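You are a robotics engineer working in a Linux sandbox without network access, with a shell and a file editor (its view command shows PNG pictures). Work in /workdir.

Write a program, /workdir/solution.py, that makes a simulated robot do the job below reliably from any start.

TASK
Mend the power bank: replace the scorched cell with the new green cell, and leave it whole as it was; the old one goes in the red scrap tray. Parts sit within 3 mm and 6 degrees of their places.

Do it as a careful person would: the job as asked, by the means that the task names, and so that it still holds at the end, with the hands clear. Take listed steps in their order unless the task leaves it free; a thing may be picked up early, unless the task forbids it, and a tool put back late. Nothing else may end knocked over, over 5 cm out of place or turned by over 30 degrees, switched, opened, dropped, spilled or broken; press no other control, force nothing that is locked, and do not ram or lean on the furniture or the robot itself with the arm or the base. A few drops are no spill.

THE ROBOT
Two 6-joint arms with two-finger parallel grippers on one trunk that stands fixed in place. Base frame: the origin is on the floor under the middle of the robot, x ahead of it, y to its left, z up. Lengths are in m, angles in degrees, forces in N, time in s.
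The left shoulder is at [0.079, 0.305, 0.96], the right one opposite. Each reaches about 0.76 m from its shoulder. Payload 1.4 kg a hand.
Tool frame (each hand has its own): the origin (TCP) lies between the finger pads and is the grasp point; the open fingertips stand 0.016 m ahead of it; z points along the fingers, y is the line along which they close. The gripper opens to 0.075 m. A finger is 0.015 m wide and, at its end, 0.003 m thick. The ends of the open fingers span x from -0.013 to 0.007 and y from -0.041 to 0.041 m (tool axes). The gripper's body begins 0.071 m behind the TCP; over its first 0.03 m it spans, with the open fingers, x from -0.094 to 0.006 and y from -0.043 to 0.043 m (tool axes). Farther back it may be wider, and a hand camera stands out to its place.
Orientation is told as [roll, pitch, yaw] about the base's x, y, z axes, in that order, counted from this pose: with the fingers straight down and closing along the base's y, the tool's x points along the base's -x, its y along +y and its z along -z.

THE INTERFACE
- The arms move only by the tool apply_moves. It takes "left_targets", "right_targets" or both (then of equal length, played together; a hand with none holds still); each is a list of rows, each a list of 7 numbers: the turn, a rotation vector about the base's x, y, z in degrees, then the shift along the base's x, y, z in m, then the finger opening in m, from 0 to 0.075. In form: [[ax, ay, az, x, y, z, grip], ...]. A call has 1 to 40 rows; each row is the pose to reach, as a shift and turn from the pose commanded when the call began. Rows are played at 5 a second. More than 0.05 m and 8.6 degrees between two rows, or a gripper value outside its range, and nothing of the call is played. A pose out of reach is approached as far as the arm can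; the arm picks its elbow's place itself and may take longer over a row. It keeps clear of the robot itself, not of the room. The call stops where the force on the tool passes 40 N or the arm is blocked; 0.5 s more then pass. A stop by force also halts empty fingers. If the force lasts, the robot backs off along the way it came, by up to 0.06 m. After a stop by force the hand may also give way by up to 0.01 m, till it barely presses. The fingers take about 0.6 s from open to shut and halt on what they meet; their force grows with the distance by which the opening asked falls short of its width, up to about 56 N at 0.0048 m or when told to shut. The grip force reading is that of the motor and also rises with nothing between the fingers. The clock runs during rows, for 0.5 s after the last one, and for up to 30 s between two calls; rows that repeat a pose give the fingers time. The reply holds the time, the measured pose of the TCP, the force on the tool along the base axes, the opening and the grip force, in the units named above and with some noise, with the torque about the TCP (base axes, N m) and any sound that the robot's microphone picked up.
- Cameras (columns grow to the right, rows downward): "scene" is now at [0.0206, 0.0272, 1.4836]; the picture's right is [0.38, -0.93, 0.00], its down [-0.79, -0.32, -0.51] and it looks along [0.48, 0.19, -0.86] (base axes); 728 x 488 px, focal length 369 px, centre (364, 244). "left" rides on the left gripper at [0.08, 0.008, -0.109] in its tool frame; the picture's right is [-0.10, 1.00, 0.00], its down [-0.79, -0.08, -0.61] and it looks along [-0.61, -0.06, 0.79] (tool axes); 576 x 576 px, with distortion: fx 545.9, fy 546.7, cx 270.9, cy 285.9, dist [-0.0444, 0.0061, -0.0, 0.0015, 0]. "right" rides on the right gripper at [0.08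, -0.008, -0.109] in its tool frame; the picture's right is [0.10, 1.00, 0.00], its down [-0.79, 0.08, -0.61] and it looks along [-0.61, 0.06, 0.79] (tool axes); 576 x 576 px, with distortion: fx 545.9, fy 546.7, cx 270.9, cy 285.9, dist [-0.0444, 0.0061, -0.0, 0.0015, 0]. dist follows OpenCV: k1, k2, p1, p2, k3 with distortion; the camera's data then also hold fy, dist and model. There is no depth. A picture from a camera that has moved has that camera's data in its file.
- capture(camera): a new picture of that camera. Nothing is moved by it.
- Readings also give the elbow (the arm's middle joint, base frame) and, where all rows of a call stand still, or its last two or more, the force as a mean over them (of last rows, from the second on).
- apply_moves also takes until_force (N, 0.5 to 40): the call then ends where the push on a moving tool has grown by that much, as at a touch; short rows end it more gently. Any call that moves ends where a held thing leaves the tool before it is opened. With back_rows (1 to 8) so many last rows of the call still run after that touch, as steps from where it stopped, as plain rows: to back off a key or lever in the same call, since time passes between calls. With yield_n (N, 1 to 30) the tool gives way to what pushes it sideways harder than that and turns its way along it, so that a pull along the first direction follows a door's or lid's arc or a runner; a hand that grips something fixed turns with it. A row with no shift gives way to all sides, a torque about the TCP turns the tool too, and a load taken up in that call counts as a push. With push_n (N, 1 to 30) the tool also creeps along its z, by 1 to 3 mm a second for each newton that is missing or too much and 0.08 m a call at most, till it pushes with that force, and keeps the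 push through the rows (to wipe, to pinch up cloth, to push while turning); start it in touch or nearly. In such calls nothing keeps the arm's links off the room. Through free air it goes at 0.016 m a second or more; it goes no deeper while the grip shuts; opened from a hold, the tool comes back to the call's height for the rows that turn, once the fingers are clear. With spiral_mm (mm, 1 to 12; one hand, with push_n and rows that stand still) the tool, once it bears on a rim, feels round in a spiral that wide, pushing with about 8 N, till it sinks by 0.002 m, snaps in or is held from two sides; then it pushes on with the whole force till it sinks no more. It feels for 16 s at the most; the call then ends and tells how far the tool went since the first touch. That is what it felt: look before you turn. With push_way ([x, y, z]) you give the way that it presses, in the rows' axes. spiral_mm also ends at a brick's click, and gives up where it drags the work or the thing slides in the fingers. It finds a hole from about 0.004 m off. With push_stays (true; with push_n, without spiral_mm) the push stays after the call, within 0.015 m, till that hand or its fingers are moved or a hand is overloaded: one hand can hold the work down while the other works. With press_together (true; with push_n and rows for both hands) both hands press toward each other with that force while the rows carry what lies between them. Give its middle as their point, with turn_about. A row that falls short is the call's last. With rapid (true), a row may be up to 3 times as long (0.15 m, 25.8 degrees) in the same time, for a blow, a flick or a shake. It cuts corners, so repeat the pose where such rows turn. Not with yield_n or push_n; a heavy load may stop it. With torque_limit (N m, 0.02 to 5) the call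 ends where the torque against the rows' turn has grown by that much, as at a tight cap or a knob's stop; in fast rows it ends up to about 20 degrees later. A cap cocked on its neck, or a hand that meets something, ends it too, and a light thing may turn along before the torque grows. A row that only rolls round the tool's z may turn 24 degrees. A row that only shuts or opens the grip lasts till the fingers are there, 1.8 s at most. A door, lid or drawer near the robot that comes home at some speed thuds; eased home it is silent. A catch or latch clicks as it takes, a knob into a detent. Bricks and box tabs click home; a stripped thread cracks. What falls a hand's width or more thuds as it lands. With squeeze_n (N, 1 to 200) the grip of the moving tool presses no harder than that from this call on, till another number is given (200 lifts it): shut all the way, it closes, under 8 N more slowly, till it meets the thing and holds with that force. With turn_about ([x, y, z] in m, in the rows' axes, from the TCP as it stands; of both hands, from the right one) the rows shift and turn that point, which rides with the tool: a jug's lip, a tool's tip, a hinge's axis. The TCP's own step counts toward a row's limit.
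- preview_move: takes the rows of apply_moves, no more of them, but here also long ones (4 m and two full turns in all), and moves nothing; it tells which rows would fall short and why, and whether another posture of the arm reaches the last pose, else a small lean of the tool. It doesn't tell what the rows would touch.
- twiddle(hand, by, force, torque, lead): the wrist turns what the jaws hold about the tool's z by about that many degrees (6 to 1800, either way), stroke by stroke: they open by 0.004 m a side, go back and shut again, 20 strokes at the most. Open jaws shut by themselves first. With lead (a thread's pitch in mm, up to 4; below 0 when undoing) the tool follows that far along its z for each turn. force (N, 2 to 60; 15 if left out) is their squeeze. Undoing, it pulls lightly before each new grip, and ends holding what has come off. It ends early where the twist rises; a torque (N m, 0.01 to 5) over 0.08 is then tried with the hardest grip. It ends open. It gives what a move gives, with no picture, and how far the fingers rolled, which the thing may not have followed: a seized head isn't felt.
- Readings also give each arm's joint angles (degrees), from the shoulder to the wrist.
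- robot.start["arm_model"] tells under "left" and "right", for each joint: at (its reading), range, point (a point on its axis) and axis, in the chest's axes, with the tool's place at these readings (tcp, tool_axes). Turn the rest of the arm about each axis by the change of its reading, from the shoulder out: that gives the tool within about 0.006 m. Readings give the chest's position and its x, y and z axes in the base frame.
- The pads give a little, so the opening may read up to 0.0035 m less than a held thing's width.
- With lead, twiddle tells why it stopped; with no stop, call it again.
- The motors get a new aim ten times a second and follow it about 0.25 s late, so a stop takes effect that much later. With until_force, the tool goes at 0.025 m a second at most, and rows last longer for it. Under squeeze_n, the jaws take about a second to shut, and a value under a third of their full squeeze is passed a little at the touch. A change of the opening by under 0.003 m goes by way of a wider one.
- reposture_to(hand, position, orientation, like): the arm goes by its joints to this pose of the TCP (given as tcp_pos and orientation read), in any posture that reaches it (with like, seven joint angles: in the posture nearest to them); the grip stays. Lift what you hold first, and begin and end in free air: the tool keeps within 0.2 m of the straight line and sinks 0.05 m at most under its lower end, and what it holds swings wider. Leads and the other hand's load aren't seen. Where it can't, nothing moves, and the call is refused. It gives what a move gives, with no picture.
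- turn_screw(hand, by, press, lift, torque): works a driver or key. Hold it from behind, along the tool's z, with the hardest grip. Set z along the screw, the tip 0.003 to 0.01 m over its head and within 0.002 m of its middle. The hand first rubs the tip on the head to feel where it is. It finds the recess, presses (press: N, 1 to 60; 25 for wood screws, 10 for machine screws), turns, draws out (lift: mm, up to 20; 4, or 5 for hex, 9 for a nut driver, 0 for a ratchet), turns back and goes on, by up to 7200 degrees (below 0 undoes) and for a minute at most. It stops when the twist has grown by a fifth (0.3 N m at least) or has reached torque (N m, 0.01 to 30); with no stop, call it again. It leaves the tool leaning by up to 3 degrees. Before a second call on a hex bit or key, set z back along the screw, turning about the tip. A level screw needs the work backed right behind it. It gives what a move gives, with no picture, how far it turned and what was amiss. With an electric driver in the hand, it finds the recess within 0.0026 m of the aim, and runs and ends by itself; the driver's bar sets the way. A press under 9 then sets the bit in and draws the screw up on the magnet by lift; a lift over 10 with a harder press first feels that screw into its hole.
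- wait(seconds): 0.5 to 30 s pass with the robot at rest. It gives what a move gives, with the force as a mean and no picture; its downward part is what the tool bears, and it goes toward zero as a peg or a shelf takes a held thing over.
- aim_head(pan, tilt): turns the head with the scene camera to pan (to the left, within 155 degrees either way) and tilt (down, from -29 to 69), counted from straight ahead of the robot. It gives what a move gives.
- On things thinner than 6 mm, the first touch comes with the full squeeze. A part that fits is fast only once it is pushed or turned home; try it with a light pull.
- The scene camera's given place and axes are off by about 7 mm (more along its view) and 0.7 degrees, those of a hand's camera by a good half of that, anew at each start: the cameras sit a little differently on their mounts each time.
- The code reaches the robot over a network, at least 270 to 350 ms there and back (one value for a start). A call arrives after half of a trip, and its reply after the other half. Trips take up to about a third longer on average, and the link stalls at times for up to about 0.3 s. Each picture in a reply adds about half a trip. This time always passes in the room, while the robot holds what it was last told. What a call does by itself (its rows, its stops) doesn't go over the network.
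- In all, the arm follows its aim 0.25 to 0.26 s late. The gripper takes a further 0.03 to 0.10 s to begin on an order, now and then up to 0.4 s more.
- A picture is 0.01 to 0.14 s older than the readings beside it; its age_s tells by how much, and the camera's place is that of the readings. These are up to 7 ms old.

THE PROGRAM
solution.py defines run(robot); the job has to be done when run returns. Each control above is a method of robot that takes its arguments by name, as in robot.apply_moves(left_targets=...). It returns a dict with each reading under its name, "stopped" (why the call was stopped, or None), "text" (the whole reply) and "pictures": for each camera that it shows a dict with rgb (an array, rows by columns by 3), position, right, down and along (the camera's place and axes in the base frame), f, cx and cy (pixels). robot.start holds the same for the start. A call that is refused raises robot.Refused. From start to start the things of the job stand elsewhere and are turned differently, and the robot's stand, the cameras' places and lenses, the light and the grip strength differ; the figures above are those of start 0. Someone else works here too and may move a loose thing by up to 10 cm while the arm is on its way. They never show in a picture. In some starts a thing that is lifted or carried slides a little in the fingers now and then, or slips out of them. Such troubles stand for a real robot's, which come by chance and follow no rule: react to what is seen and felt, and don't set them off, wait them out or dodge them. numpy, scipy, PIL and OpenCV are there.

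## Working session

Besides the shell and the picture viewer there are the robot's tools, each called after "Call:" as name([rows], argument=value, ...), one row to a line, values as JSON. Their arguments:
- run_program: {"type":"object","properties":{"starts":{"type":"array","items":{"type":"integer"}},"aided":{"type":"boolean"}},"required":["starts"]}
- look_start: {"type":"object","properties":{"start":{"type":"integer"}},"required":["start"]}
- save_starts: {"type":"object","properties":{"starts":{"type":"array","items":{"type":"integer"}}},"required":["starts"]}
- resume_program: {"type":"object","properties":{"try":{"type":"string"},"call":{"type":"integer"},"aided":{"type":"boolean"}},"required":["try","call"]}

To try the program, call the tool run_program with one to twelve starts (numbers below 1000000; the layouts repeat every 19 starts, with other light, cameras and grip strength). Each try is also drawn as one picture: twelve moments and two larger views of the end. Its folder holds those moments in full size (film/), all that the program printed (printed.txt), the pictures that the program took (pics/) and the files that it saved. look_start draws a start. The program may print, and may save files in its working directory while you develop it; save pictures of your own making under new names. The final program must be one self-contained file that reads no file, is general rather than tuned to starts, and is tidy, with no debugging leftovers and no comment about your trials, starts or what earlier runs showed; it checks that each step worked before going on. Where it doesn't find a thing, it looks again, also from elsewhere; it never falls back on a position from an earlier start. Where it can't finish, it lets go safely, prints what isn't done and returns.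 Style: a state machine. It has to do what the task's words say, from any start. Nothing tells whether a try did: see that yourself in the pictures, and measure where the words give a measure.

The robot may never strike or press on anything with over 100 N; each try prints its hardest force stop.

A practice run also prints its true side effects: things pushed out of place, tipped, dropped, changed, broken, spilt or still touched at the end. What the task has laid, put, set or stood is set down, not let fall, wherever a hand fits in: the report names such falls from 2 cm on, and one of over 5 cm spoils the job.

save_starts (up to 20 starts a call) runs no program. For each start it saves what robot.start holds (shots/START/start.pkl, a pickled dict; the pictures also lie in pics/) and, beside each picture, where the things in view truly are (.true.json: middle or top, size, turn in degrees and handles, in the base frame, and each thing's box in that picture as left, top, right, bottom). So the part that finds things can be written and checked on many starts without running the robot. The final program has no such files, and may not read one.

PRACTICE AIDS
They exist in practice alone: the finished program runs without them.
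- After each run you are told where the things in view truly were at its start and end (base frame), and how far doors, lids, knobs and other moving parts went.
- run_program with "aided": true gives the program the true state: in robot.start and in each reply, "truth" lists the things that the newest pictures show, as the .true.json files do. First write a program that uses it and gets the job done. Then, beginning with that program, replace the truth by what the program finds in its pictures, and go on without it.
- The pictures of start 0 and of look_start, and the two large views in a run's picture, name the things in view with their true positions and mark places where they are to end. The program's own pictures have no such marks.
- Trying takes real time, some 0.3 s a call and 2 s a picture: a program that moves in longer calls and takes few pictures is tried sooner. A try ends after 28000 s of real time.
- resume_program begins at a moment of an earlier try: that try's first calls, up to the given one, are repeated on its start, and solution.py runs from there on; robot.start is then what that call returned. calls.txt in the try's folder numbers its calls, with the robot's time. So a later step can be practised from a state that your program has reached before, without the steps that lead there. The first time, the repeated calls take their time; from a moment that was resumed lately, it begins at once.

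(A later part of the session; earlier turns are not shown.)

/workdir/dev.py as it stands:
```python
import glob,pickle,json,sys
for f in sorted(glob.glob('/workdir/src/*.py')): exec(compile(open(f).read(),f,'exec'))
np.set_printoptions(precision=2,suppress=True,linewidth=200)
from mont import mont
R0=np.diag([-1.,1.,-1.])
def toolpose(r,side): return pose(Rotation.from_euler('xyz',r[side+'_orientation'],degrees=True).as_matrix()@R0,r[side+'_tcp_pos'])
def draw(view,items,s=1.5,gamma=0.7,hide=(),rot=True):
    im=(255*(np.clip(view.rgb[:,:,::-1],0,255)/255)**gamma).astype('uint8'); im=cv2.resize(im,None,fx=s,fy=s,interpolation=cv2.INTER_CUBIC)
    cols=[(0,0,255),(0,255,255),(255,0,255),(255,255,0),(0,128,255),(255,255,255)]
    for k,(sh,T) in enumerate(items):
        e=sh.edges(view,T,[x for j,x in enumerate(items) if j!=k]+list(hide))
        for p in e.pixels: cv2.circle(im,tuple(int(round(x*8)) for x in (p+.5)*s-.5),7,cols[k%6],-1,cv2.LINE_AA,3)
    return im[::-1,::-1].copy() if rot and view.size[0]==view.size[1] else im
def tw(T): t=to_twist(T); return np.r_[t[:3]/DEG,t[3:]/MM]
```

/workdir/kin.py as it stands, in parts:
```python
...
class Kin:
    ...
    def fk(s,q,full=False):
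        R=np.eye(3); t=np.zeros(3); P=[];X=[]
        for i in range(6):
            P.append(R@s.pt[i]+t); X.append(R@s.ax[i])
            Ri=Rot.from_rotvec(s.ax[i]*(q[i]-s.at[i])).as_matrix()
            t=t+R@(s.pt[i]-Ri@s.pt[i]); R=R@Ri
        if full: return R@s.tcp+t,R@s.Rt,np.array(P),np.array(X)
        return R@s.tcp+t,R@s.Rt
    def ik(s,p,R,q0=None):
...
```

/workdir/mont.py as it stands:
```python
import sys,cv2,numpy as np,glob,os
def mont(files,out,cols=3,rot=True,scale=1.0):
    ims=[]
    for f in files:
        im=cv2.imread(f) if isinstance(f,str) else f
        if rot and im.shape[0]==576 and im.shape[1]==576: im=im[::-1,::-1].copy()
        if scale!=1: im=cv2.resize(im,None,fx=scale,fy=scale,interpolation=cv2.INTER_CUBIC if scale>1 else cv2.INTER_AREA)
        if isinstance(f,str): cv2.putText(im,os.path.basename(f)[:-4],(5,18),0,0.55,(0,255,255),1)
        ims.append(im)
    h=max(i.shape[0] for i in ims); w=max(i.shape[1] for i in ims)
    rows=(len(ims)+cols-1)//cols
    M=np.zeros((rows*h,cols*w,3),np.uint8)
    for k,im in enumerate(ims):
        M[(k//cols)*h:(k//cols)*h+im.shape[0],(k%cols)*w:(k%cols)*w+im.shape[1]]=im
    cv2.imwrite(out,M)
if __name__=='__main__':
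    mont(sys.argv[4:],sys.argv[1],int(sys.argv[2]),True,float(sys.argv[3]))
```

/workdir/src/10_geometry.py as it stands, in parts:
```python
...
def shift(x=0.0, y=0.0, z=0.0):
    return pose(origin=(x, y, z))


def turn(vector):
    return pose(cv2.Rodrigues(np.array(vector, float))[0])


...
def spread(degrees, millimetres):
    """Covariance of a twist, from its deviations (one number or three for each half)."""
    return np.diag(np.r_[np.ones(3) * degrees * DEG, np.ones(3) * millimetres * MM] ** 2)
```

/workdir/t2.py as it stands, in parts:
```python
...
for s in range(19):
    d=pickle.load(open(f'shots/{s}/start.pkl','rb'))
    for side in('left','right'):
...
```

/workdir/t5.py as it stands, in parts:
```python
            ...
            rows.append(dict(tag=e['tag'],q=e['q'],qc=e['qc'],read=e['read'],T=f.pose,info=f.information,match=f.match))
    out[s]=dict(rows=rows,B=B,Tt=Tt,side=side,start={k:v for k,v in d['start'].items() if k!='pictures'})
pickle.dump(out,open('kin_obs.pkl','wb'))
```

```bash
cd /workdir && cat > t6.py <<'E'
from dev import *
from kin import Kin,J
from scipy.optimize import least_squares
D=pickle.load(open('kin_obs.pkl','rb'))
for s,d in D.items():
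    K=Kin(d['start'],d['side']); print('start',s)
    prev=None
    for r in d['rows']:
        T=d['B']@inv(r['T'])@d['Tt']
        q,e=K.ik(T[:3,3],T[:3,:3],r['q'])
        R=toolpose(r['read'],d['side'])
        print(r['tag'],(r['q']/DEG).round(1),'true-read',(q-r['q'])/DEG,'cmd-read',(r['qc']-r['q'])/DEG,'dpos',((T-R)[:3,3]/MM).round(1))
E
python3 t6.py | head -95
```

```text
start 0
view [ -1.1  24.7  96.   51.9  82.9 -45.4] true-read [-0.35 -2.16  2.68 -2.82 -0.66  0.11] cmd-read [-0.09  0.35 -0.11  0.16 -0.1  -0.34] dpos [-0.1  0.3  1.9]
view [  1.5  24.8  96.7  49.1  87.5 -13.3] true-read [-0.57 -2.46  3.02 -2.95 -0.74  0.25] cmd-read [ 0.09 -0.27  0.21 -0.18  0.16  0.09] dpos [-1.   1.3  2.3]
view [ 3.4 24.7 96.7 49.2 93.  18. ] true-read [-0.37 -2.47  3.05 -3.08 -0.61  0.35] cmd-read [ 0.2  -0.05 -0.15  0.05  0.21  0.29] dpos [-0.4  0.4  2.3]
view [ 5.  26.9 92.9 53.5 97.4 49.6] true-read [-0.28 -2.5   3.18 -3.23 -0.51  0.38] cmd-read [0.16 0.11 0.06 0.08 0.21 0.19] dpos [-0.1  0.2  2.4]
view [ 4.1 31.2 84.4 63.4 95.1 78.5] true-read [ 0.04 -2.47  3.3  -3.32 -0.2   0.52] cmd-read [-0.2   0.08  0.09 -0.1  -0.19  0.3 ] dpos [ 0.2 -1.   2.3]
view [ 4.3 29.  82.7 68.6 90.4 49.3] true-read [-0.24 -2.74  3.58 -3.4  -0.26  0.46] cmd-read [-0.14 -0.4  -0.29  0.38 -0.4  -0.14] dpos [-0.5  0.6  1.3]
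view [ 11.1  23.5 108.5  36.8 106.2  54.4] true-read [-0.25 -2.27  2.79 -2.93 -0.57  0.35] cmd-read [ 0.2  -0.36  0.37 -0.25  0.33  0.21] dpos [-0.3 -0.1  3. ]
view [  3.3  11.2 119.2  24.9  91.7   2.9] true-read [-0.16 -2.53  2.67 -2.61 -0.59  0.42] cmd-read [-0.28 -0.26  0.2  -0.26 -0.46 -0.17] dpos [-1.6 -0.9  4.3]
view [ -7.7  16.2 111.7  36.   70.6 -49.9] true-read [-0.67 -2.13  2.39 -2.51 -0.91  0.13] cmd-read [-0.11  0.48 -0.56  0.41 -0.26 -0.12] dpos [-0.7  1.4  3.6]
view [ -3.7  26.5  91.1  58.5  80.4 -67.9] true-read [-0.64 -2.26  2.75 -2.73 -0.79 -0.06] cmd-read [ 0.17  0.26 -0.16  0.07  0.26 -0.35] dpos [-0.6  1.9  2.4]
view [ -1.4  26.1  91.2  62.8  89.9 -46.2] true-read [-0.46 -2.26  2.78 -2.98 -0.68  0.19] cmd-read [ 0.16 -0.08 -0.35  0.28  0.14 -0.04] dpos [-0.   0.7  0.7]
view [ 1.8 24.6 96.8 48.9 88.6 -8.1] true-read [-0.49 -2.43  3.02 -2.99 -0.65  0.28] cmd-read [ 0.08 -0.26  0.21 -0.25 -0.03  0.08] dpos [-0.8  1.   2.1]
step [ 2.  24.4 97.2 48.9 88.7 -7.9] true-read [-0.59 -2.39  2.93 -2.93 -0.73  0.16] cmd-read [ 0.19 -0.36  0.12  0.05  0.21  0.2 ] dpos [-0.6  1.5  2.1]
step [ 2.4 24.4 97.3 49.3 89.1 -7.7] true-read [-0.55 -2.4   2.92 -2.96 -0.77  0.21] cmd-read [ 0.08 -0.61  0.34  0.03  0.13  0.3 ] dpos [-0.5  1.1  2.1]
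step [ 2.5 23.8 97.8 49.4 89.  -7.6] true-read [-0.51 -2.44  2.98 -2.98 -0.67  0.33] cmd-read [ 0.28 -0.38  0.2   0.22  0.51  0.51] dpos [-0.7  1.   2. ]
step [ 2.9 23.6 98.1 49.6 89.5 -6.8] true-read [-0.53 -2.5   3.01 -3.05 -0.77  0.23] cmd-read [ 0.2  -0.4   0.15  0.24  0.34  0.04] dpos [-0.6  0.9  2.1]
step [ 3.1 23.1 98.4 50.  89.7 -6.7] true-read [-0.51 -2.49  2.98 -3.   -0.7   0.24] cmd-read [ 0.32 -0.28  0.2   0.2   0.41  0.26] dpos [-0.6  1.   2.1]
step [  4.7  21.4 100.2  51.4  91.4  -5.5] true-read [-0.38 -2.47  2.95 -3.04 -0.65  0.31] cmd-read [ 0.22 -0.01 -0.12  0.3   0.17  0.51] dpos [-0.5  0.2  1.4]
step [ 4.5 21.5 99.9 51.5 91.4 -5.4] true-read [-0.23 -2.53  3.02 -3.04 -0.65  0.49] cmd-read [ 0.06  0.2  -0.12 -0.11 -0.13  0.15] dpos [-0.9 -0.8  1.5]
step [ 4.3 21.8 99.4 51.3 91.1 -5.3] true-read [-0.15 -2.57  3.03 -3.04 -0.6   0.34] cmd-read [-0.02  0.17  0.02 -0.26 -0.11 -0.24] dpos [-0.8 -1.   1.8]
step [ 4.  22.2 99.2 51.1 90.9 -5.5] true-read [-0.22 -2.52  3.   -3.06 -0.63  0.31] cmd-read [-0.03  0.09 -0.09 -0.28 -0.18 -0.36] dpos [-0.6 -0.7  1.8]
step [ 3.9 22.4 99.  50.5 90.7 -6.1] true-read [-0.17 -2.46  2.99 -3.04 -0.57  0.3 ] cmd-read [-0.18  0.2  -0.17 -0.01 -0.34 -0.12] dpos [-0.7 -0.8  1.6]
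step [ 3.5 22.7 98.6 50.5 90.5 -6.3] true-read [-0.21 -2.54  3.08 -3.11 -0.63  0.28] cmd-read [-0.13  0.12 -0.04 -0.28 -0.4  -0.17] dpos [-0.7 -0.7  1.8]
step [ 3.3 23.2 98.1 50.5 90.2 -6.4] true-read [-0.23 -2.56  3.1  -3.13 -0.6   0.29] cmd-read [-0.22 -0.02  0.19 -0.59 -0.37 -0.36] dpos [-0.7 -0.5  1.9]
step [ 2.9 23.3 98.  49.7 89.7 -6.9] true-read [-0.29 -2.56  3.12 -3.1  -0.64  0.26] cmd-read [-0.08  0.2  -0.09 -0.08 -0.2  -0.14] dpos [-0.9 -0.2  2. ]
step [ 2.2 24.  97.5 48.8 89.1 -7.5] true-read [-0.25 -2.43  2.96 -2.97 -0.59  0.36] cmd-read [-0.27  0.39 -0.42 -0.1  -0.5  -0.46] dpos [-0.7 -0.4  2.2]
step [ 0.5 25.4 96.1 47.2 87.6 -9.2] true-read [-0.31 -2.31  2.79 -2.78 -0.7   0.27] cmd-read [-0.08  0.47 -0.5  -0.01 -0.52 -0.24] dpos [-0.6 -0.2  2.8]
step [ 0.9 25.2 96.6 47.5 87.9 -8.9] true-read [-0.59 -2.36  2.9  -2.9  -0.72  0.34] cmd-read [ 0.3  -0.19 -0.28  0.47 -0.01  0.27] dpos [-0.7  1.5  2.5]
step [ 1.6 24.6 97.1 48.4 88.1 -8.3] true-read [-0.58 -2.42  2.96 -2.96 -0.79  0.22] cmd-read [ 0.3  -0.25 -0.08  0.27  0.45  0.3 ] dpos [-0.7  1.3  2.3]
step [ 2.6 23.7 98.  49.  89.2 -7.3] true-read [-0.52 -2.47  3.04 -3.02 -0.69  0.39] cmd-read [ 0.04 -0.08 -0.26  0.41  0.1   0.06] dpos [-0.9  1.   2. ]
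start 3
view [ 29.4  50.4  53.8  71.   81.5 -59.9] true-read [ 0.01  2.75 -4.37  4.41  2.06  2.66] cmd-read [-0.23 -0.34  0.85 -0.67 -0.26 -0.5 ] dpos [-2.7 -7.2 -1.8]
view [ 31.2  47.5  60.2  64.1  84.9 -28.5] true-read [-0.31  2.49 -3.85  4.34  1.95  2.62] cmd-read [ 0.2  -0.36 -0.16 -0.09  0.28  0.25] dpos [-1.7 -8.4 -1.8]
view [32.8 46.4 61.9 62.1 90.4  2.5] true-read [-0.23  2.43 -3.61  4.15  2.1   2.72] cmd-read [ 0.1  -0.57  0.45 -0.28  0.09  0.39] dpos [-0.7 -7.4 -2.5]
view [34.4 48.  58.3 65.4 95.5 33.7] true-read [-0.26  2.56 -4.14  4.48  2.13  2.76] cmd-read [ 0.04 -0.21  0.66 -0.36  0.13  0.35] dpos [ 1.1 -7.3 -2. ]
view [34.  56.5 40.5 80.4 94.6 63.5] true-read [ 0.05  4.36 -7.55  6.22  2.25  2.77] cmd-read [-0.11  0.39 -0.21  0.24 -0.12  0.33] dpos [ 0.9 -5.9 -3.5]
view [ 38.   37.8  86.5  40.1 102.   36.8] true-read [-0.44  2.   -2.68  3.67  1.94  2.52] cmd-read [ 0.13 -0.34  0.02 -0.07  0.16 -0.34] dpos [ 2.  -8.1 -3.9]
view [ 30.6  30.2  92.9  32.9  84.2 -13.1] true-read [-0.13  1.94 -2.33  3.41  1.79  2.48] cmd-read [-0.18 -0.19 -0.24  0.07 -0.26 -0.13] dpos [-1.8 -6.2 -5.9]
view [ 23.5  41.1  72.8  55.2  67.7 -64.3] true-read [ 0.02  2.36 -3.41  4.02  1.89  2.79] cmd-read [-0.28  0.45 -0.31  0.33 -0.54 -0.43] dpos [-3.3 -6.3 -4.6]
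view [ 27.2  55.4  42.3  80.6  79.9 -82.3] true-read [-0.09  4.08 -7.12  5.87  1.81  2.57] cmd-read [ 0.33  0.56 -0.74  0.61  0.15 -0.05] dpos [-2.4 -7.8 -1.8]
view [ 28.9  53.5  45.6  81.3  89.5 -61.2] true-read [-0.24  3.2  -5.24  4.64  1.95  2.67] cmd-read [ 0.26 -1.07  1.35 -0.72  0.46  0.36] dpos [-1.4 -8.2 -0.5]
view [ 31.4  47.4  60.4  63.6  86.  -23.4] true-read [-0.26  2.33 -3.5   4.06  2.13  2.58] cmd-read [ 0.18 -0.65  0.41 -0.32  0.03  0.31] dpos [-1.5 -8.5 -2.1]
step [ 31.7  46.4  61.6  63.3  86.3 -22.9] true-read [-0.34  2.42 -3.6   4.12  2.    2.6 ] cmd-read [ 0.15 -0.03 -0.54  0.32  0.03  0.09] dpos [-1.2 -8.6 -2.2]
step [ 32.   46.3  61.4  63.8  86.5 -22.7] true-read [-0.31  2.4  -3.55  4.09  1.99  2.58] cmd-read [ 0.16 -0.21 -0.04  0.05  0.18  0.22] dpos [-1.3 -8.4 -2.2]
step [ 32.3  46.4  61.1  64.7  86.7 -22.6] true-read [-0.32  2.24 -3.36  3.93  1.99  2.56] cmd-read [ 0.23 -0.59  0.63 -0.49  0.23  0.43] dpos [-1.2 -8.4 -1.7]
step [ 32.5  46.   61.8  64.5  86.7 -22.4] true-read [-0.35  2.28 -3.38  3.99  2.02  2.61] cmd-read [ 0.27 -0.47  0.17  0.03  0.57  0.57] dpos [-1.2 -8.8 -1.8]
step [ 32.9  45.4  62.4  64.6  87.3 -21.7] true-read [-0.32  2.24 -3.23  3.85  2.04  2.54] cmd-read [ 0.18 -0.16 -0.15  0.16  0.24  0.1 ] dpos [-1.1 -8.5 -2. ]
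step [ 34.5  43.9  64.1  65.9  88.9 -20.5] true-read [-0.34  2.14 -3.05  3.69  2.05  2.54] cmd-read [ 0.1  -0.15 -0.31  0.36  0.16  0.4 ] dpos [-0.7 -8.5 -1.5]
step [ 34.3  43.9  64.   65.5  88.8 -20.5] true-read [-0.13  2.06 -2.94  3.64  2.07  2.52] cmd-read [ 0.    0.08 -0.55  0.49 -0.1   0.09] dpos [-1.6 -7.4 -1.5]
step [ 34.1  44.1  63.2  65.6  88.6 -20.6] true-read [-0.07  2.06 -3.02  3.72  2.1   2.6 ] cmd-read [-0.12  0.27 -0.05  0.06 -0.16 -0.06] dpos [-1.9 -7.  -1.2]
step [ 33.8  44.6  63.   65.3  88.4 -20.8] true-read [-0.07  2.05 -2.97  3.6   2.14  2.6 ] cmd-read [-0.1   0.04 -0.11  0.06 -0.22 -0.15] dpos [-1.6 -7.  -1.4]
step [ 33.5  44.6  62.5  65.2  88.1 -21.1] true-read [-0.04  2.15 -3.19  3.84  2.19  2.66] cmd-read [-0.13  0.28  0.09 -0.13 -0.27 -0.21] dpos [-2.  -7.  -1.3]
step [ 33.3  45.1  62.3  64.7  87.9 -21.2] true-read [-0.06  2.18 -3.18  3.84  2.17  2.66] cmd-read [-0.17  0.11 -0.01  0.08 -0.34 -0.36] dpos [-2.1 -7.2 -1.8]
step [ 33.   45.2  62.2  64.6  87.6 -21.7] true-read [-0.07  2.15 -3.25  3.91  2.08  2.59] cmd-read [-0.22  0.35 -0.25 -0.1  -0.4  -0.13] dpos [-2.1 -7.  -1.3]
step [ 32.8  45.6  61.8  64.2  87.4 -21.8] true-read [-0.05  2.23 -3.33  3.97  2.15  2.69] cmd-read [-0.32  0.25 -0.06 -0.05 -0.41 -0.35] dpos [-2.2 -7.1 -1.7]
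step [ 31.6  46.4  61.4  63.2  86.1 -22.7] true-read [-0.07  2.25 -3.45  4.06  2.13  2.7 ] cmd-read [-0.05  0.36 -0.57  0.14 -0.09 -0.34] dpos [-2.3 -7.1 -1.7]
step [ 30.2  48.   59.5  61.9  84.7 -24.3] true-read [-0.09  2.4  -3.79  4.31  1.98  2.66] cmd-read [-0.09  0.26 -0.24 -0.13 -0.19 -0.32] dpos [-2.6 -6.9 -2. ]
step [ 30.7  47.8  60.   62.7  85.3 -24. ] true-read [-0.33  2.4  -3.71  4.22  1.94  2.68] cmd-read [ 0.23 -0.34  0.06 -0.1   0.06  0.19] dpos [-1.6 -8.4 -2. ]
step [ 31.5  47.2  60.6  63.3  85.8 -23.3] true-read [-0.3   2.35 -3.54  4.08  1.93  2.58] cmd-read [ 0.12 -0.53  0.18  0.03  0.23  0.24] dpos [-1.6 -8.2 -2.2]
step [ 32.1  46.7  61.   64.1  86.6 -22.4] true-read [-0.34  2.42 -3.62  4.09  1.93  2.58] cmd-read [ 0.18 -0.73  0.51 -0.06  0.17  0.05] dpos [-1.1 -8.3 -2.1]
start 7
view [-14.3  12.7 112.2  49.6  81.5 -58.6] true-read [-0.1  -0.25  0.26 -0.04  0.08  2.35] cmd-read [ 0.    0.23  0.05  0.06 -0.09 -0.25] dpos [-2.5 -0.8  0.2]
view [-11.   11.6 114.2  45.5  85.5 -25.7] true-read [-0.45 -0.32  0.31 -0.07 -0.01  2.65] cmd-read [ 0.01 -0.32  0.26 -0.22  0.09  0.03] dpos [-2.   0.1  0.3]
view [ -8.5  11.  115.1  44.2  91.1   6.2] true-read [-0.49 -0.54  0.59 -0.37 -0.04  2.62] cmd-read [-0.12 -0.4   0.21 -0.11  0.05  0.08] dpos [-1.   0.3  0.2]
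view [ -6.7  12.  113.3  46.8  96.2  38. ] true-read [ 0.   -0.78  0.88 -0.58  0.37  2.78] cmd-read [ 0.26  0.11  0.01 -0.1   0.02  0.16] dpos [-0.2 -0.6  0.3]
view [ -7.4  16.1 106.2  55.5  94.7  67.3] true-read [ 0.06 -0.39  0.43 -0.36  0.54  2.71] cmd-read [-0.05  0.26 -0.34  0.36 -0.1   0.17] dpos [1.4 0.7 0.1]
view [ -7.4  14.  103.2  63.2  90.3  37.9] true-read [-0.02 -0.74  0.72 -0.58  0.53  2.81] cmd-read [-0.1  -0.47 -0.01  0.1  -0.33 -0.4 ] dpos [0.6 0.1 0.3]
view [ -0.2   7.3 129.8  28.6 103.9  43. ] true-read [-0.33 -0.57  0.64 -0.47  0.25  2.62] cmd-read [ 0.11 -0.05  0.06 -0.26  0.04  0.14] dpos [0.3 1.  0.3]
view [-11.9  -2.7 134.3  24.   85.1 -10.7] true-read [-0.17 -0.54  0.69 -0.35  0.02  2.81] cmd-read [-0.04 -0.14 -0.05  0.1  -0.08 -0.12] dpos [-2.  -1.6 -0.4]
view [-23.4   7.6 121.8  40.8  67.  -66.3] true-read [-0.41 -0.19 -0.19  0.96  0.1   2.44] cmd-read [ 0.02  0.34 -0.31  0.06 -0.15 -0.11] dpos [-4.5 -0.   1.4]
view [-16.8  14.9 107.3  56.1  79.9 -81.3] true-read [-0.44 -0.05 -0.08  0.26  0.05  2.35] cmd-read [ 0.03  0.32 -0.47  0.33  0.18 -0.3 ] dpos [-3.1  1.5  0.6]
view [-14.6  13.4 108.3  58.4  89.7 -59.5] true-read [-0.46 -0.14  0.17 -0.22 -0.12  2.27] cmd-read [ 0.22 -0.26  0.03  0.16  0.27  0.13] dpos [-1.9  0.7 -0.1]
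view [-10.6  11.1 115.   44.6  86.7 -20.2] true-read [-0.45 -0.44  0.47 -0.14  0.02  2.66] cmd-read [-0.06 -0.09 -0.19  0.26 -0.25 -0.16] dpos [-2.3  0.1  0.3]
step [-10.3  10.8 115.3  44.7  86.7 -20. ] true-read [-0.44 -0.38  0.38 -0.13  0.04  2.64] cmd-read [ 0.02 -0.1  -0.2   0.46  0.08 -0.07] dpos [-1.9  0.2  0.3]
step [ -9.9  10.6 115.4  44.9  87.1 -19.8] true-read [-0.45 -0.44  0.44 -0.18 -0.03  2.68] cmd-read [-0.11 -0.2  -0.03  0.53 -0.04  0.02] dpos [-1.9 -0.1  0.4]
step [ -9.8  10.5 115.6  45.6  87.2 -19.7] true-read [-0.42 -0.43  0.43 -0.23  0.05  2.7 ] cmd-read [ 0.04 -0.35  0.16  0.16  0.23  0.3 ] dpos [-1.7  0.   0.3]
step [ -9.5  10.2 115.7  45.7  87.5 -19.1] true-read [-0.42 -0.56  0.59 -0.3   0.05  2.68] cmd-read [ 0.08 -0.45  0.32  0.3   0.18 -0.05] dpos [-2.1 -0.   0.3]
step [ -9.3   9.8 116.1  46.4  87.7 -19. ] true-read [-0.43 -0.49  0.53 -0.31  0.05  2.63] cmd-read [ 0.19 -0.26  0.2  -0.13  0.24  0.2 ] dpos [-1.9  0.   0.1]
step [ -7.9   8.4 117.4  47.6  89.1 -17.9] true-read [-0.4  -0.51  0.55 -0.35  0.09  2.63] cmd-read [ 0.3  -0.4   0.41  0.17  0.36  0.57] dpos [-1.7  0.   0.1]
step [ -7.9   8.5 117.3  47.7  89.2 -17.9] true-read [-0.39 -0.6   0.62 -0.42  0.06  2.66] cmd-read [ 0.   -0.2   0.19 -0.21  0.03  0.27] dpos [-1.8 -0.1  0.2]
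step [ -8.1   8.5 117.3  47.1  89.  -18.1] true-read [-0.2  -0.64  0.64 -0.36  0.12  2.69] cmd-read [-0.09  0.07 -0.11  0.08 -0.06  0.16] dpos [-1.9 -1.   0.3]
step [ -8.2   8.8 116.9  47.1  89.  -18.2] true-read [-0.19 -0.62  0.6  -0.35  0.06  2.66] cmd-read [-0.29  0.07  0.03 -0.22 -0.41 -0.04] dpos [-1.7 -1.1  0.4]
step [ -8.6   9.2 116.7  46.9  88.6 -18.5] true-read [-0.15 -0.56  0.58 -0.35  0.18  2.71] cmd-read [-0.21  0.04 -0.09 -0.29 -0.33 -0.07] dpos [-1.7 -1.   0.2]
step [ -8.9   9.3 116.6  46.3  88.3 -18.5] true-read [-0.15 -0.52  0.56 -0.32  0.18  2.69] cmd-read [-0.25  0.2  -0.3   0.01 -0.34 -0.34] dpos [-1.8 -1.   0.2]
step [ -9.2   9.9 116.1  46.3  88.4 -18.8] true-read [-0.16 -0.58  0.56 -0.29  0.12  2.7 ] cmd-read [-0.22 -0.06 -0.04 -0.27 -0.69 -0.32] dpos [-1.7 -1.1  0.5]
step [ -9.6   9.9 115.8  45.9  87.6 -19.3] true-read [-0.16 -0.47  0.55 -0.34  0.06  2.65] cmd-read [-0.08  0.15 -0.11 -0.13 -0.18 -0.11] dpos [-1.6 -1.2  0. ]
step [-10.2  10.9 114.7  45.3  87.  -19.8] true-read [-0.18 -0.39  0.38 -0.12  0.04  2.63] cmd-read [-0.4   0.11  0.09 -0.45 -0.52 -0.58] dpos [-1.6 -1.2  0.4]
step [-11.9  12.4 113.5  43.5  85.3 -21.6] true-read [-0.18 -0.41  0.43 -0.14  0.06  2.73] cmd-read [-0.2   0.12 -0.16 -0.2  -0.31 -0.21] dpos [-1.9 -1.2  0.4]
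step [-11.4  12.1 113.8  44.1  85.7 -21.1] true-read [-0.5  -0.38  0.39 -0.1  -0.09  2.58] cmd-read [ 0.04 -0.38  0.34 -0.02  0.14  0.09] dpos [-2.1  0.2  0.3]
step [-10.7  11.3 114.6  44.9  86.1 -20.8] true-read [-0.43 -0.36  0.42 -0.15  0.03  2.7 ] cmd-read [ 0.12 -0.3   0.23 -0.06  0.35  0.42] dpos [-2.1  0.   0.1]
step [-10.   10.4 115.6  45.1  87.  -19.9] true-read [-0.4  -0.38  0.43 -0.2   0.05  2.67] cmd-read [ 0.1  -0.09 -0.05  0.38  0.23  0.24] dpos [-1.9 -0.1  0.1]
start 17
view [ 17.9  39.   73.2  64.2  80.3 -71.9] true-read [-1.33  3.35 -4.98  5.39 -1.74  0.32] cmd-read [-0.11  0.46 -0.08  0.19  0.13 -0.11] dpos [-2.3 -5.8 -2.9]
view [ 19.9  36.4  78.7  57.7  83.3 -39.9] true-read [-1.74  2.98 -4.33  5.1  -1.88  0.28] cmd-read [ 0.1  -0.25  0.02 -0.27  0.28  0.25] dpos [-1.8 -8.1 -2.1]Exception ignored on flushing sys.stdout:
BrokenPipeError: [Errno 32] Broken pipe
```

```bash
cd /workdir && cat > t7.py <<'E'
from dev import *
from kin import Kin,J
from scipy.optimize import minimize
D=pickle.load(open('kin_obs.pkl','rb'))
def frames(K,q):
    T=np.eye(4); out=[T]
    for i in range(6):
        T=T@shift(*K.pt[i])@turn(K.ax[i]*(q[i]-K.at[i]))@shift(*-K.pt[i]); out.append(T)
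    return out
def sk(v): return np.cross(np.eye(3),v)
data=[]
for s,d in D.items():
    K=Kin(d['start'],d['side']); Y_=[];F=[];pq=None;play=np.zeros(6);Q=[]
    for r in d['rows']:
        T=d['B']@inv(r['T'])@d['Tt']; R=toolpose(r['read'],d['side']); q=r['q']
        y=np.r_[Rotation.from_matrix(T[:3,:3]@R[:3,:3].T).as_rotvec(),T[:3,3]-R[:3,3]]
        play=np.clip(play-(q-pq)/(.14*DEG),-1,1) if pq is not None else np.array([1,0,0,0,0,0.]); pq=q
        fr=frames(K,q); p,_,Pt,Ax=K.fk(q,True)
        Jm=np.vstack([Ax.T,np.cross(Ax,p-Pt).T]); f={}
        f['joint']=Jm*DEG; f['play1']=Jm[:,:1]*play[0]*DEG; f['play']=(Jm*play*DEG)[:,1:]
        f['jointrot']=np.vstack([Ax.T,np.zeros((3,6))])*DEG
        f['sag']=Jm*DEG*Jm[5]/.3
        for k in (0,1,3,4,5,6):
            A=fr[k][:3,:3]
            f['rot%d'%k]=np.vstack([A,np.zeros((3,3))])*DEG; f['sh%d'%k]=np.vstack([np.zeros((3,3)),A])*MM
        f['link']=np.hstack([np.vstack([fr[k][:3,:3],np.cross(fr[k][:3,:3].T,p-Pt[k]).T]) for k in range(6)])*DEG
        F.append(f);Y_.append(y);Q.append(q)
        if r['tag']=='view': print(s,(q/DEG).round(0),y/np.r_[[DEG]*3,[MM]*3])
    Ks={k:(lambda M:M@M.T)(np.vstack([f[k] for f in F])) for k in F[0]}
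    n=len(F); Ks['nr']=np.kron(np.eye(n),spread(1,0)); Ks['nt']=np.kron(np.eye(n),spread(0,1))
    Q=np.array(Q); G=np.exp(-.5*(((Q[:,None]-Q[None])/(np.array([30,30,30,30,30,60])*DEG))**2).sum(2)); Ks['gr']=np.kron(G,spread(1,0)); Ks['gt']=np.kron(G,spread(0,1))
    data.append((np.concatenate(Y_),Ks))
names=list(data[0][1])
def nll(x):
    t=0
    for y,Ks in data:
        C=sum(np.exp(2*a)*Ks[k] for a,k in zip(x,names)); L=np.linalg.cholesky(C); z=np.linalg.solve(L,y); t+=.5*z@z+np.log(np.diag(L)).sum()
    return t
r=minimize(nll,np.zeros(len(names))-1,method='L-BFGS-B',bounds=[(-5,3)]*len(names),options=dict(eps=1e-4))
print({k:round(float(np.exp(a)),2) for a,k in zip(r.x,names)},r.fun)
E
export OMP_NUM_THREADS=1 OPENBLAS_NUM_THREADS=1; python3 t7.py
```

```text
0 [ -1.  25.  96.  52.  83. -45.] [-0.62 -2.3   0.36 -0.08  0.27  1.92]
0 [  1.  25.  97.  49.  88. -13.] [-0.83 -2.36  0.68 -0.99  1.34  2.27]
0 [ 3. 25. 97. 49. 93. 18.] [-0.8  -2.48  0.61 -0.43  0.4   2.32]
0 [ 5. 27. 93. 53. 97. 50.] [-0.78 -2.53  0.59 -0.08  0.19  2.43]
0 [ 4. 31. 84. 63. 95. 79.] [-0.41 -2.51  0.47  0.22 -1.01  2.29]
0 [ 4. 29. 83. 69. 90. 49.] [-0.45 -2.54  0.69 -0.51  0.6   1.25]
0 [ 11.  23. 109.  37. 106.  54.] [-1.1  -2.34  0.46 -0.33 -0.15  3.01]
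0 [  3.  11. 119.  25.  92.   3.] [-0.85 -2.44  0.29 -1.64 -0.91  4.29]
0 [ -8.  16. 112.  36.  71. -50.] [-0.59 -2.3   0.52 -0.68  1.41  3.62]
0 [ -4.  27.  91.  59.  80. -68.] [-0.62 -2.29  0.52 -0.57  1.93  2.36]
0 [ -1.  26.  91.  63.  90. -46.] [-0.62 -2.47  0.64 -0.01  0.73  0.68]
0 [ 2. 25. 97. 49. 89. -8.] [-0.75 -2.38  0.63 -0.84  1.05  2.08]
3 [ 29.  50.  54.  71.  82. -60.] [-3.2   1.8  -2.74 -2.71 -7.23 -1.85]
3 [ 31.  48.  60.  64.  85. -29.] [-3.03  1.87 -3.13 -1.67 -8.43 -1.78]
3 [33. 46. 62. 62. 90.  2.] [-2.99  1.52 -3.22 -0.73 -7.39 -2.53]
3 [34. 48. 58. 65. 96. 34.] [-2.94  1.13 -3.24  1.11 -7.31 -1.96]
3 [34. 56. 40. 80. 95. 63.] [-3.36  1.06 -2.75  0.86 -5.87 -3.49]
3 [ 38.  38.  86.  40. 102.  37.] [-2.49  1.12 -3.29  1.99 -8.09 -3.93]
3 [ 31.  30.  93.  33.  84. -13.] [-2.26  2.42 -3.1  -1.83 -6.16 -5.89]
3 [ 23.  41.  73.  55.  68. -64.] [-2.91  3.09 -2.85 -3.35 -6.34 -4.57]
3 [ 27.  55.  42.  81.  80. -82.] [-3.08  2.06 -2.64 -2.4  -7.84 -1.77]
3 [ 29.  53.  46.  81.  90. -61.] [-3.02  1.28 -2.85 -1.37 -8.24 -0.46]
3 [ 31.  47.  60.  64.  86. -23.] [-3.1   1.65 -3.09 -1.55 -8.51 -2.06]
7 [-14.  13. 112.  50.  82. -59.] [-0.21  0.27  2.43 -2.46 -0.79  0.24]
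7 [-11.  12. 114.  45.  86. -26.] [-0.43  0.04  3.06 -2.03  0.14  0.34]
7 [ -9.  11. 115.  44.  91.   6.] [-0.42 -0.44  3.07 -0.95  0.35  0.24]
7 [ -7.  12. 113.  47.  96.  38.] [ 0.07 -0.8   2.78 -0.15 -0.59  0.3 ]
7 [ -7.  16. 106.  56.  95.  67.] [ 0.49 -0.5   2.65  1.43  0.65  0.08]
7 [ -7.  14. 103.  63.  90.  38.] [ 0.61 -0.55  2.83  0.57  0.06  0.27]
7 [ -0.   7. 130.  29. 104.  43.] [-0.39 -1.04  2.85  0.32  1.01  0.35]
7 [-12.  -3. 134.  24.  85. -11.] [-1.12 -0.21  2.72 -1.99 -1.64 -0.44]
7 [-23.   8. 122.  41.  67. -66.] [-0.86  1.29  2.64 -4.45 -0.04  1.38]
7 [-17.  15. 107.  56.  80. -81.] [-0.17  0.51  2.76 -3.07  1.53  0.62]
7 [-15.  13. 108.  58.  90. -59.] [-0.07 -0.2   2.74 -1.88  0.71 -0.12]
7 [-11.  11. 115.  45.  87. -20.] [-0.41 -0.04  3.08 -2.33  0.07  0.25]
17 [ 18.  39.  73.  64.  80. -72.] [ 0.54  4.17 -1.59 -2.31 -5.79 -2.88]
17 [ 20.  36.  79.  58.  83. -40.] [ 0.57  4.2  -1.85 -1.83 -8.08 -2.06]
17 [21. 35. 82. 54. 88. -9.] [ 0.54  4.   -1.67 -2.07 -7.68 -2.12]
17 [23. 35. 82. 55. 94. 23.] [ 0.34  3.97 -1.67 -0.73 -7.75 -2.26]
17 [23. 40. 70. 66. 94. 53.] [ 0.11  3.85 -1.84  0.12 -7.2  -1.31]
17 [23. 39. 67. 75. 90. 23.] [ 0.09  3.52 -1.82 -0.09 -5.45  0.41]
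17 [ 26.  27. 104.  31.  99.  25.] [ 0.36  4.17 -1.25 -0.48 -8.49 -5.03]
17 [ 17.  23. 104.  31.  79. -25.] [ 0.82  4.25 -0.83 -2.72 -5.59 -5.48]
17 [ 11.  36.  81.  58.  66. -78.] [ 1.13  4.42 -1.47 -2.   -3.4  -2.28]
17 [ 16.  43.  64.  73.  80. -94.] [ 0.78  4.58 -1.96 -1.21 -8.08 -3.26]
17 [ 17.  40.  68.  72.  90. -73.] [ 0.78  4.04 -1.87 -1.45 -6.95 -3.34]
17 [ 20.  36.  79.  57.  84. -35.] [ 0.45  4.15 -1.79 -1.92 -8.05 -2.04]
{'joint': 1.55, 'play1': 0.13, 'play': 0.02, 'jointrot': 0.01, 'sag': 0.66, 'rot0': 0.01, 'sh0': 5.39, 'rot1': 0.01, 'sh1': 1.4, 'rot3': 0.01, 'sh3': 0.06, 'rot4': 0.01, 'sh4': 0.21, 'rot5': 0.27, 'sh5': 1.3, 'rot6': 0.13, 'sh6': 0.01, 'link': 0.01, 'nr': 0.04, 'nt': 0.17, 'gr': 0.2, 'gt': 0.78} -4848.307599150117
```

```bash
cd /workdir && cat > show2.py <<'E'
from dev import *
ims=[]
for s in range(19):
    d=pickle.load(open(f'shots/{s}/start.pkl','rb'))
    tr=json.load(open(glob.glob(f'shots/{s}/pics/*scene.true.json')[0]))
    tr=tr if isinstance(tr,list) else tr['things']
    print(s,d['left_tcp_pos'],d['left_orientation'],d['right_tcp_pos'],d['right_orientation'],d['head pan, tilt'],{t['name']:(t['centre'][:2],t['yaw']) for t in tr if t['name'] in('new green cell','red scrap tray','power bank leaflet')})
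    im=d['pictures']['scene']['rgb'][:,:,::-1].copy(); cv2.putText(im,str(s),(5,30),0,1,(0,0,255),2)
    if s in (1,3,4,7,8,10,11,13,15,16,17,18): ims.append(im)
mont(ims,'v/m.png',3,scale=.88)
E
python3 show2.py
```

```text
Traceback (most recent call last):
  File "/workdir/show2.py", line 7, in <module>
    print(s,d['left_tcp_pos'],d['left_orientation'],d['right_tcp_pos'],d['right_orientation'],d['head pan, tilt'],{t['name']:(t['centre'][:2],t['yaw']) for t in tr if t['name'] in('new green cell','red scrap tray','power bank leaflet')})
                                                                                                                              ~^^^^^^^^^^
KeyError: 'centre'
```

View /workdir/v/m.png

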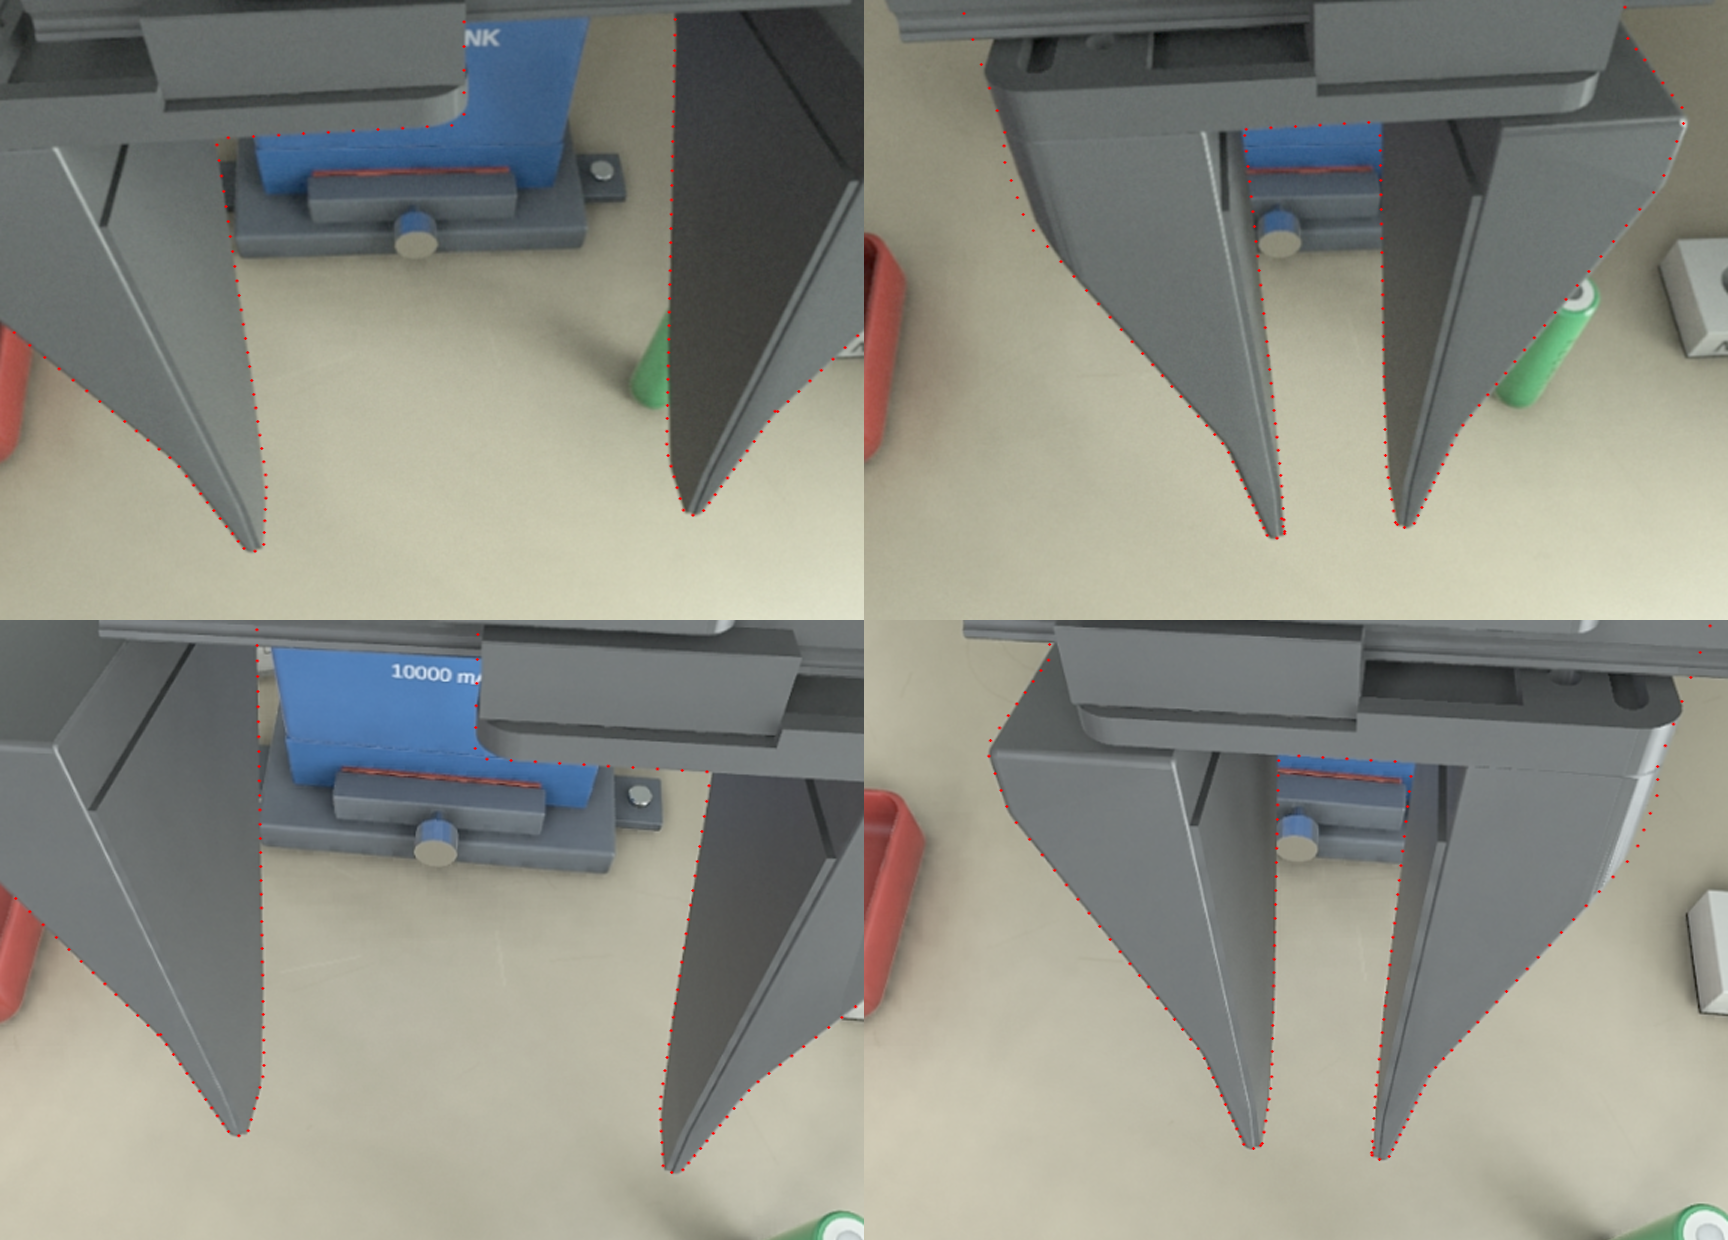

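```bash
cd /workdir && sed -i "s/(t\['centre'\]\[:2\],t\['yaw'\])/(t.get('centre',t.get('top'))[:2],t.get('yaw'))/" show2.py && python3 - <<'E'
import json,glob
tr=json.load(open(glob.glob('shots/0/pics/*scene.true.json')[0]))
print([t for t in (tr if isinstance(tr,list) else tr['things']) if 'tray' in t['name'] or 'leaf' in t['name']])
E
python3 show2.py | cut -c1-260
```

```text
[{'name': 'red scrap tray', 'top': [0.269, 0.368, 0.734], 'size': [0.106, 0.076], 'yaw': -45.0}, {'name': 'red scrap tray', 'centre': [0.269, 0.368, 0.742], 'size': [0.115, 0.085, 0.024], 'yaw': -45.0, 'tilt': 0, 'foot_top_z': [0.73, 0.754], 'box': [236, 247, 296, 299]}, {'name': 'power bank leaflet', 'centre': [0.614, 0.469, 0.863], 'size': [0.42, 0.193, 0.265], 'yaw': -50.0, 'tilt': 0, 'foot_top_z': [0.73, 0.995], 'box': [216, 35, 382, 202]}]
0 [0.268, 0.3638, 1.0006] [0.1, 0.3, -0.4] [0.3071, -0.3017, 0.8838] [-0.2, -0.1, 0.0] [22.2, 59.0] {'new green cell': ([0.456, 0.149], -107.0), 'red scrap tray': ([0.269, 0.368], -45.0), 'power bank leaflet': ([0.614, 0.469], -50.0)}
1 [0.2967, 0.1512, 1.001] [-0.2, 0.2, -0.2] [0.3, -0.144, 1.0005] [0.1, 0.3, 0.2] [8.4, 63.6] {'new green cell': ([0.495, 0.121], 28.0), 'red scrap tray': ([0.354, -0.076], 15.0)}
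2 [0.2448, 0.383, 1.0008] [0.4, 0.0, -0.3] [0.3084, -0.3016, 0.884] [-0.1, -0.5, 0.0] [38.5, 54.0] {'new green cell': ([0.457, 0.403], 137.0), 'red scrap tray': ([0.233, 0.332], -45.0), 'power bank leaflet': ([0.584, 0.496], -53.0)}
3 [0.3122, 0.122, 1.0007] [0.2, -0.2, 0.0] [0.3049, -0.1349, 1.0002] [0.4, 0.0, 0.2] [-3.2, 61.4] {'new green cell': ([0.29, -0.147], 127.0), 'red scrap tray': ([0.4, 0.17], -90.0), 'power bank leaflet': ([0.693, -0.106], -70.0)}
4 [0.2555, 0.0953, 1.0013] [-0.4, 0.0, -0.1] [0.2921, -0.1597, 0.9997] [0.1, 0.4, 0.2] [1.7, 58.8] {'new green cell': ([0.511, -0.172], 179.0), 'red scrap tray': ([0.4, 0.17], -90.0), 'power bank leaflet': ([0.702, -0.124], -71.0)}
5 [0.2622, 0.0766, 1.0011] [0.0, -0.1, -0.2] [0.2975, -0.1496, 1.0002] [0.3, 0.2, 0.2] [10.5, 59.7] {'new green cell': ([0.48, -0.171], -26.0), 'red scrap tray': ([0.4, 0.17], -90.0), 'power bank leaflet': ([0.66, -0.032], -84.0)}
6 [0.23, 0.3599, 1.0005] [0.3, 0.1, -0.4] [0.3069, -0.3001, 0.884] [-0.3, -0.1, 0.5] [17.2, 55.0] {'new green cell': ([0.43, 0.131], 168.0), 'red scrap tray': ([0.233, 0.332], -45.0), 'power bank leaflet': ([0.635, 0.406], -64.0)}
7 [0.2955, 0.3259, 1.0009] [0.2, 0.1, -0.4] [0.2986, -0.2452, 0.8841] [-0.2, 0.2, 0.1] [33.0, 61.9] {'new green cell': ([0.33, 0.456], 105.0), 'red scrap tray': ([0.198, 0.438], -45.0), 'power bank leaflet': ([0.583, 0.602], -40.0)}
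8 [0.1571, 0.541, 1.0005] [0.8, 0.6, 0.1] [0.2987, -0.2455, 0.8839] [-0.3, 0.2, 0.0] [59.6, 57.2] {'new green cell': ([0.582, 0.304], 3.0), 'red scrap tray': ([0.233, 0.474], -45.0)}
9 [0.1578, 0.5408, 1.0008] [0.9, 0.4, 0.1] [0.3001, -0.2453, 0.8842] [-0.2, -0.2, 0.0] [58.6, 51.9] {'new green cell': ([0.571, 0.231], 94.0), 'red scrap tray': ([0.198, 0.438], -45.0)}
10 [0.2888, 0.3777, 1.0005] [-0.3, 0.0, -0.3] [0.3959, -0.3016, 0.8823] [-0.1, 0.6, 0.0] [43.4, 57.7] {'new green cell': ([0.606, 0.275], 98.0), 'red scrap tray': ([0.457, 0.122], 162.0), 'power bank leaflet': ([0.651, 0.487], -41.0)}
11 [0.2353, 0.3167, 1.0006] [0.3, 0.0, -0.4] [0.3075, -0.2983, 0.8839] [0.3, -0.2, 0.5] [14.4, 65.8] {'new green cell': ([0.489, 0.32], -81.0), 'red scrap tray': ([0.353, 0.195], -60.0), 'power bank leaflet': ([0.556, 0.483], -43.0)}
12 [0.2806, 0.3692, 1.0006] [0.0, -0.4, 0.1] [0.3872, -0.2234, 0.8832] [-0.3, 0.3, 0.0] [60.9, 58.8] {'new green cell': ([0.578, 0.287], 108.0), 'red scrap tray': ([0.233, 0.403], -45.0), 'power bank leaflet': ([0.626, 0.455], -41.0)}
13 [0.2598, 0.0818, 1.0007] [-0.2, 0.2, -0.2] [0.2481, -0.1135, 1.0301] [0.3, 0.0, 0.1] [-4.4, 60.7] {'new green cell': ([0.366, -0.136], 108.0), 'red scrap tray': ([0.4, 0.17], -90.0)}
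14 [0.3091, 0.1237, 1.0011] [-0.4, 0.0, -0.2] [0.2579, -0.0903, 1.0005] [0.0, -0.1, 0.1] [0.5, 62.0] {'new green cell': ([0.278, -0.134], 117.0), 'red scrap tray': ([0.4, 0.17], -90.0)}
15 [0.2715, 0.0125, 1.0021] [-0.8, 0.4, -0.2] [0.3148, -0.2371, 1.0246] [0.3, 0.2, 0.0] [-14.6, 57.9] {'new green cell': ([0.449, -0.176], 121.0), 'red scrap tray': ([0.45, 0.02], -90.0)}
16 [0.2636, 0.2947, 1.0007] [0.3, 0.1, 0.1] [0.2707, -0.0271, 0.9998] [0.2, 0.4, 0.2] [26.4, 54.1] {'new green cell': ([0.624, 0.029], 75.0), 'red scrap tray': ([0.453, 0.131], -78.0)}
17 [0.2706, 0.0298, 1.002] [-0.3, 0.2, -0.2] [0.3248, -0.2251, 1.0005] [0.4, -0.1, 0.0] [-12.2, 60.7] {'new green cell': ([0.405, -0.122], -22.0), 'red scrap tray': ([0.4, 0.07], -90.0), 'power bank leaflet': ([0.668, -0.146], -93.0)}
18 [0.1594, 0.5384, 1.0015] [0.6, 0.0, 0.0] [0.273, 0.0026, 1.0] [0.0, -0.2, 0.2] [34.4, 59.4] {'red scrap tray': ([0.233, 0.403], -45.0)}
```

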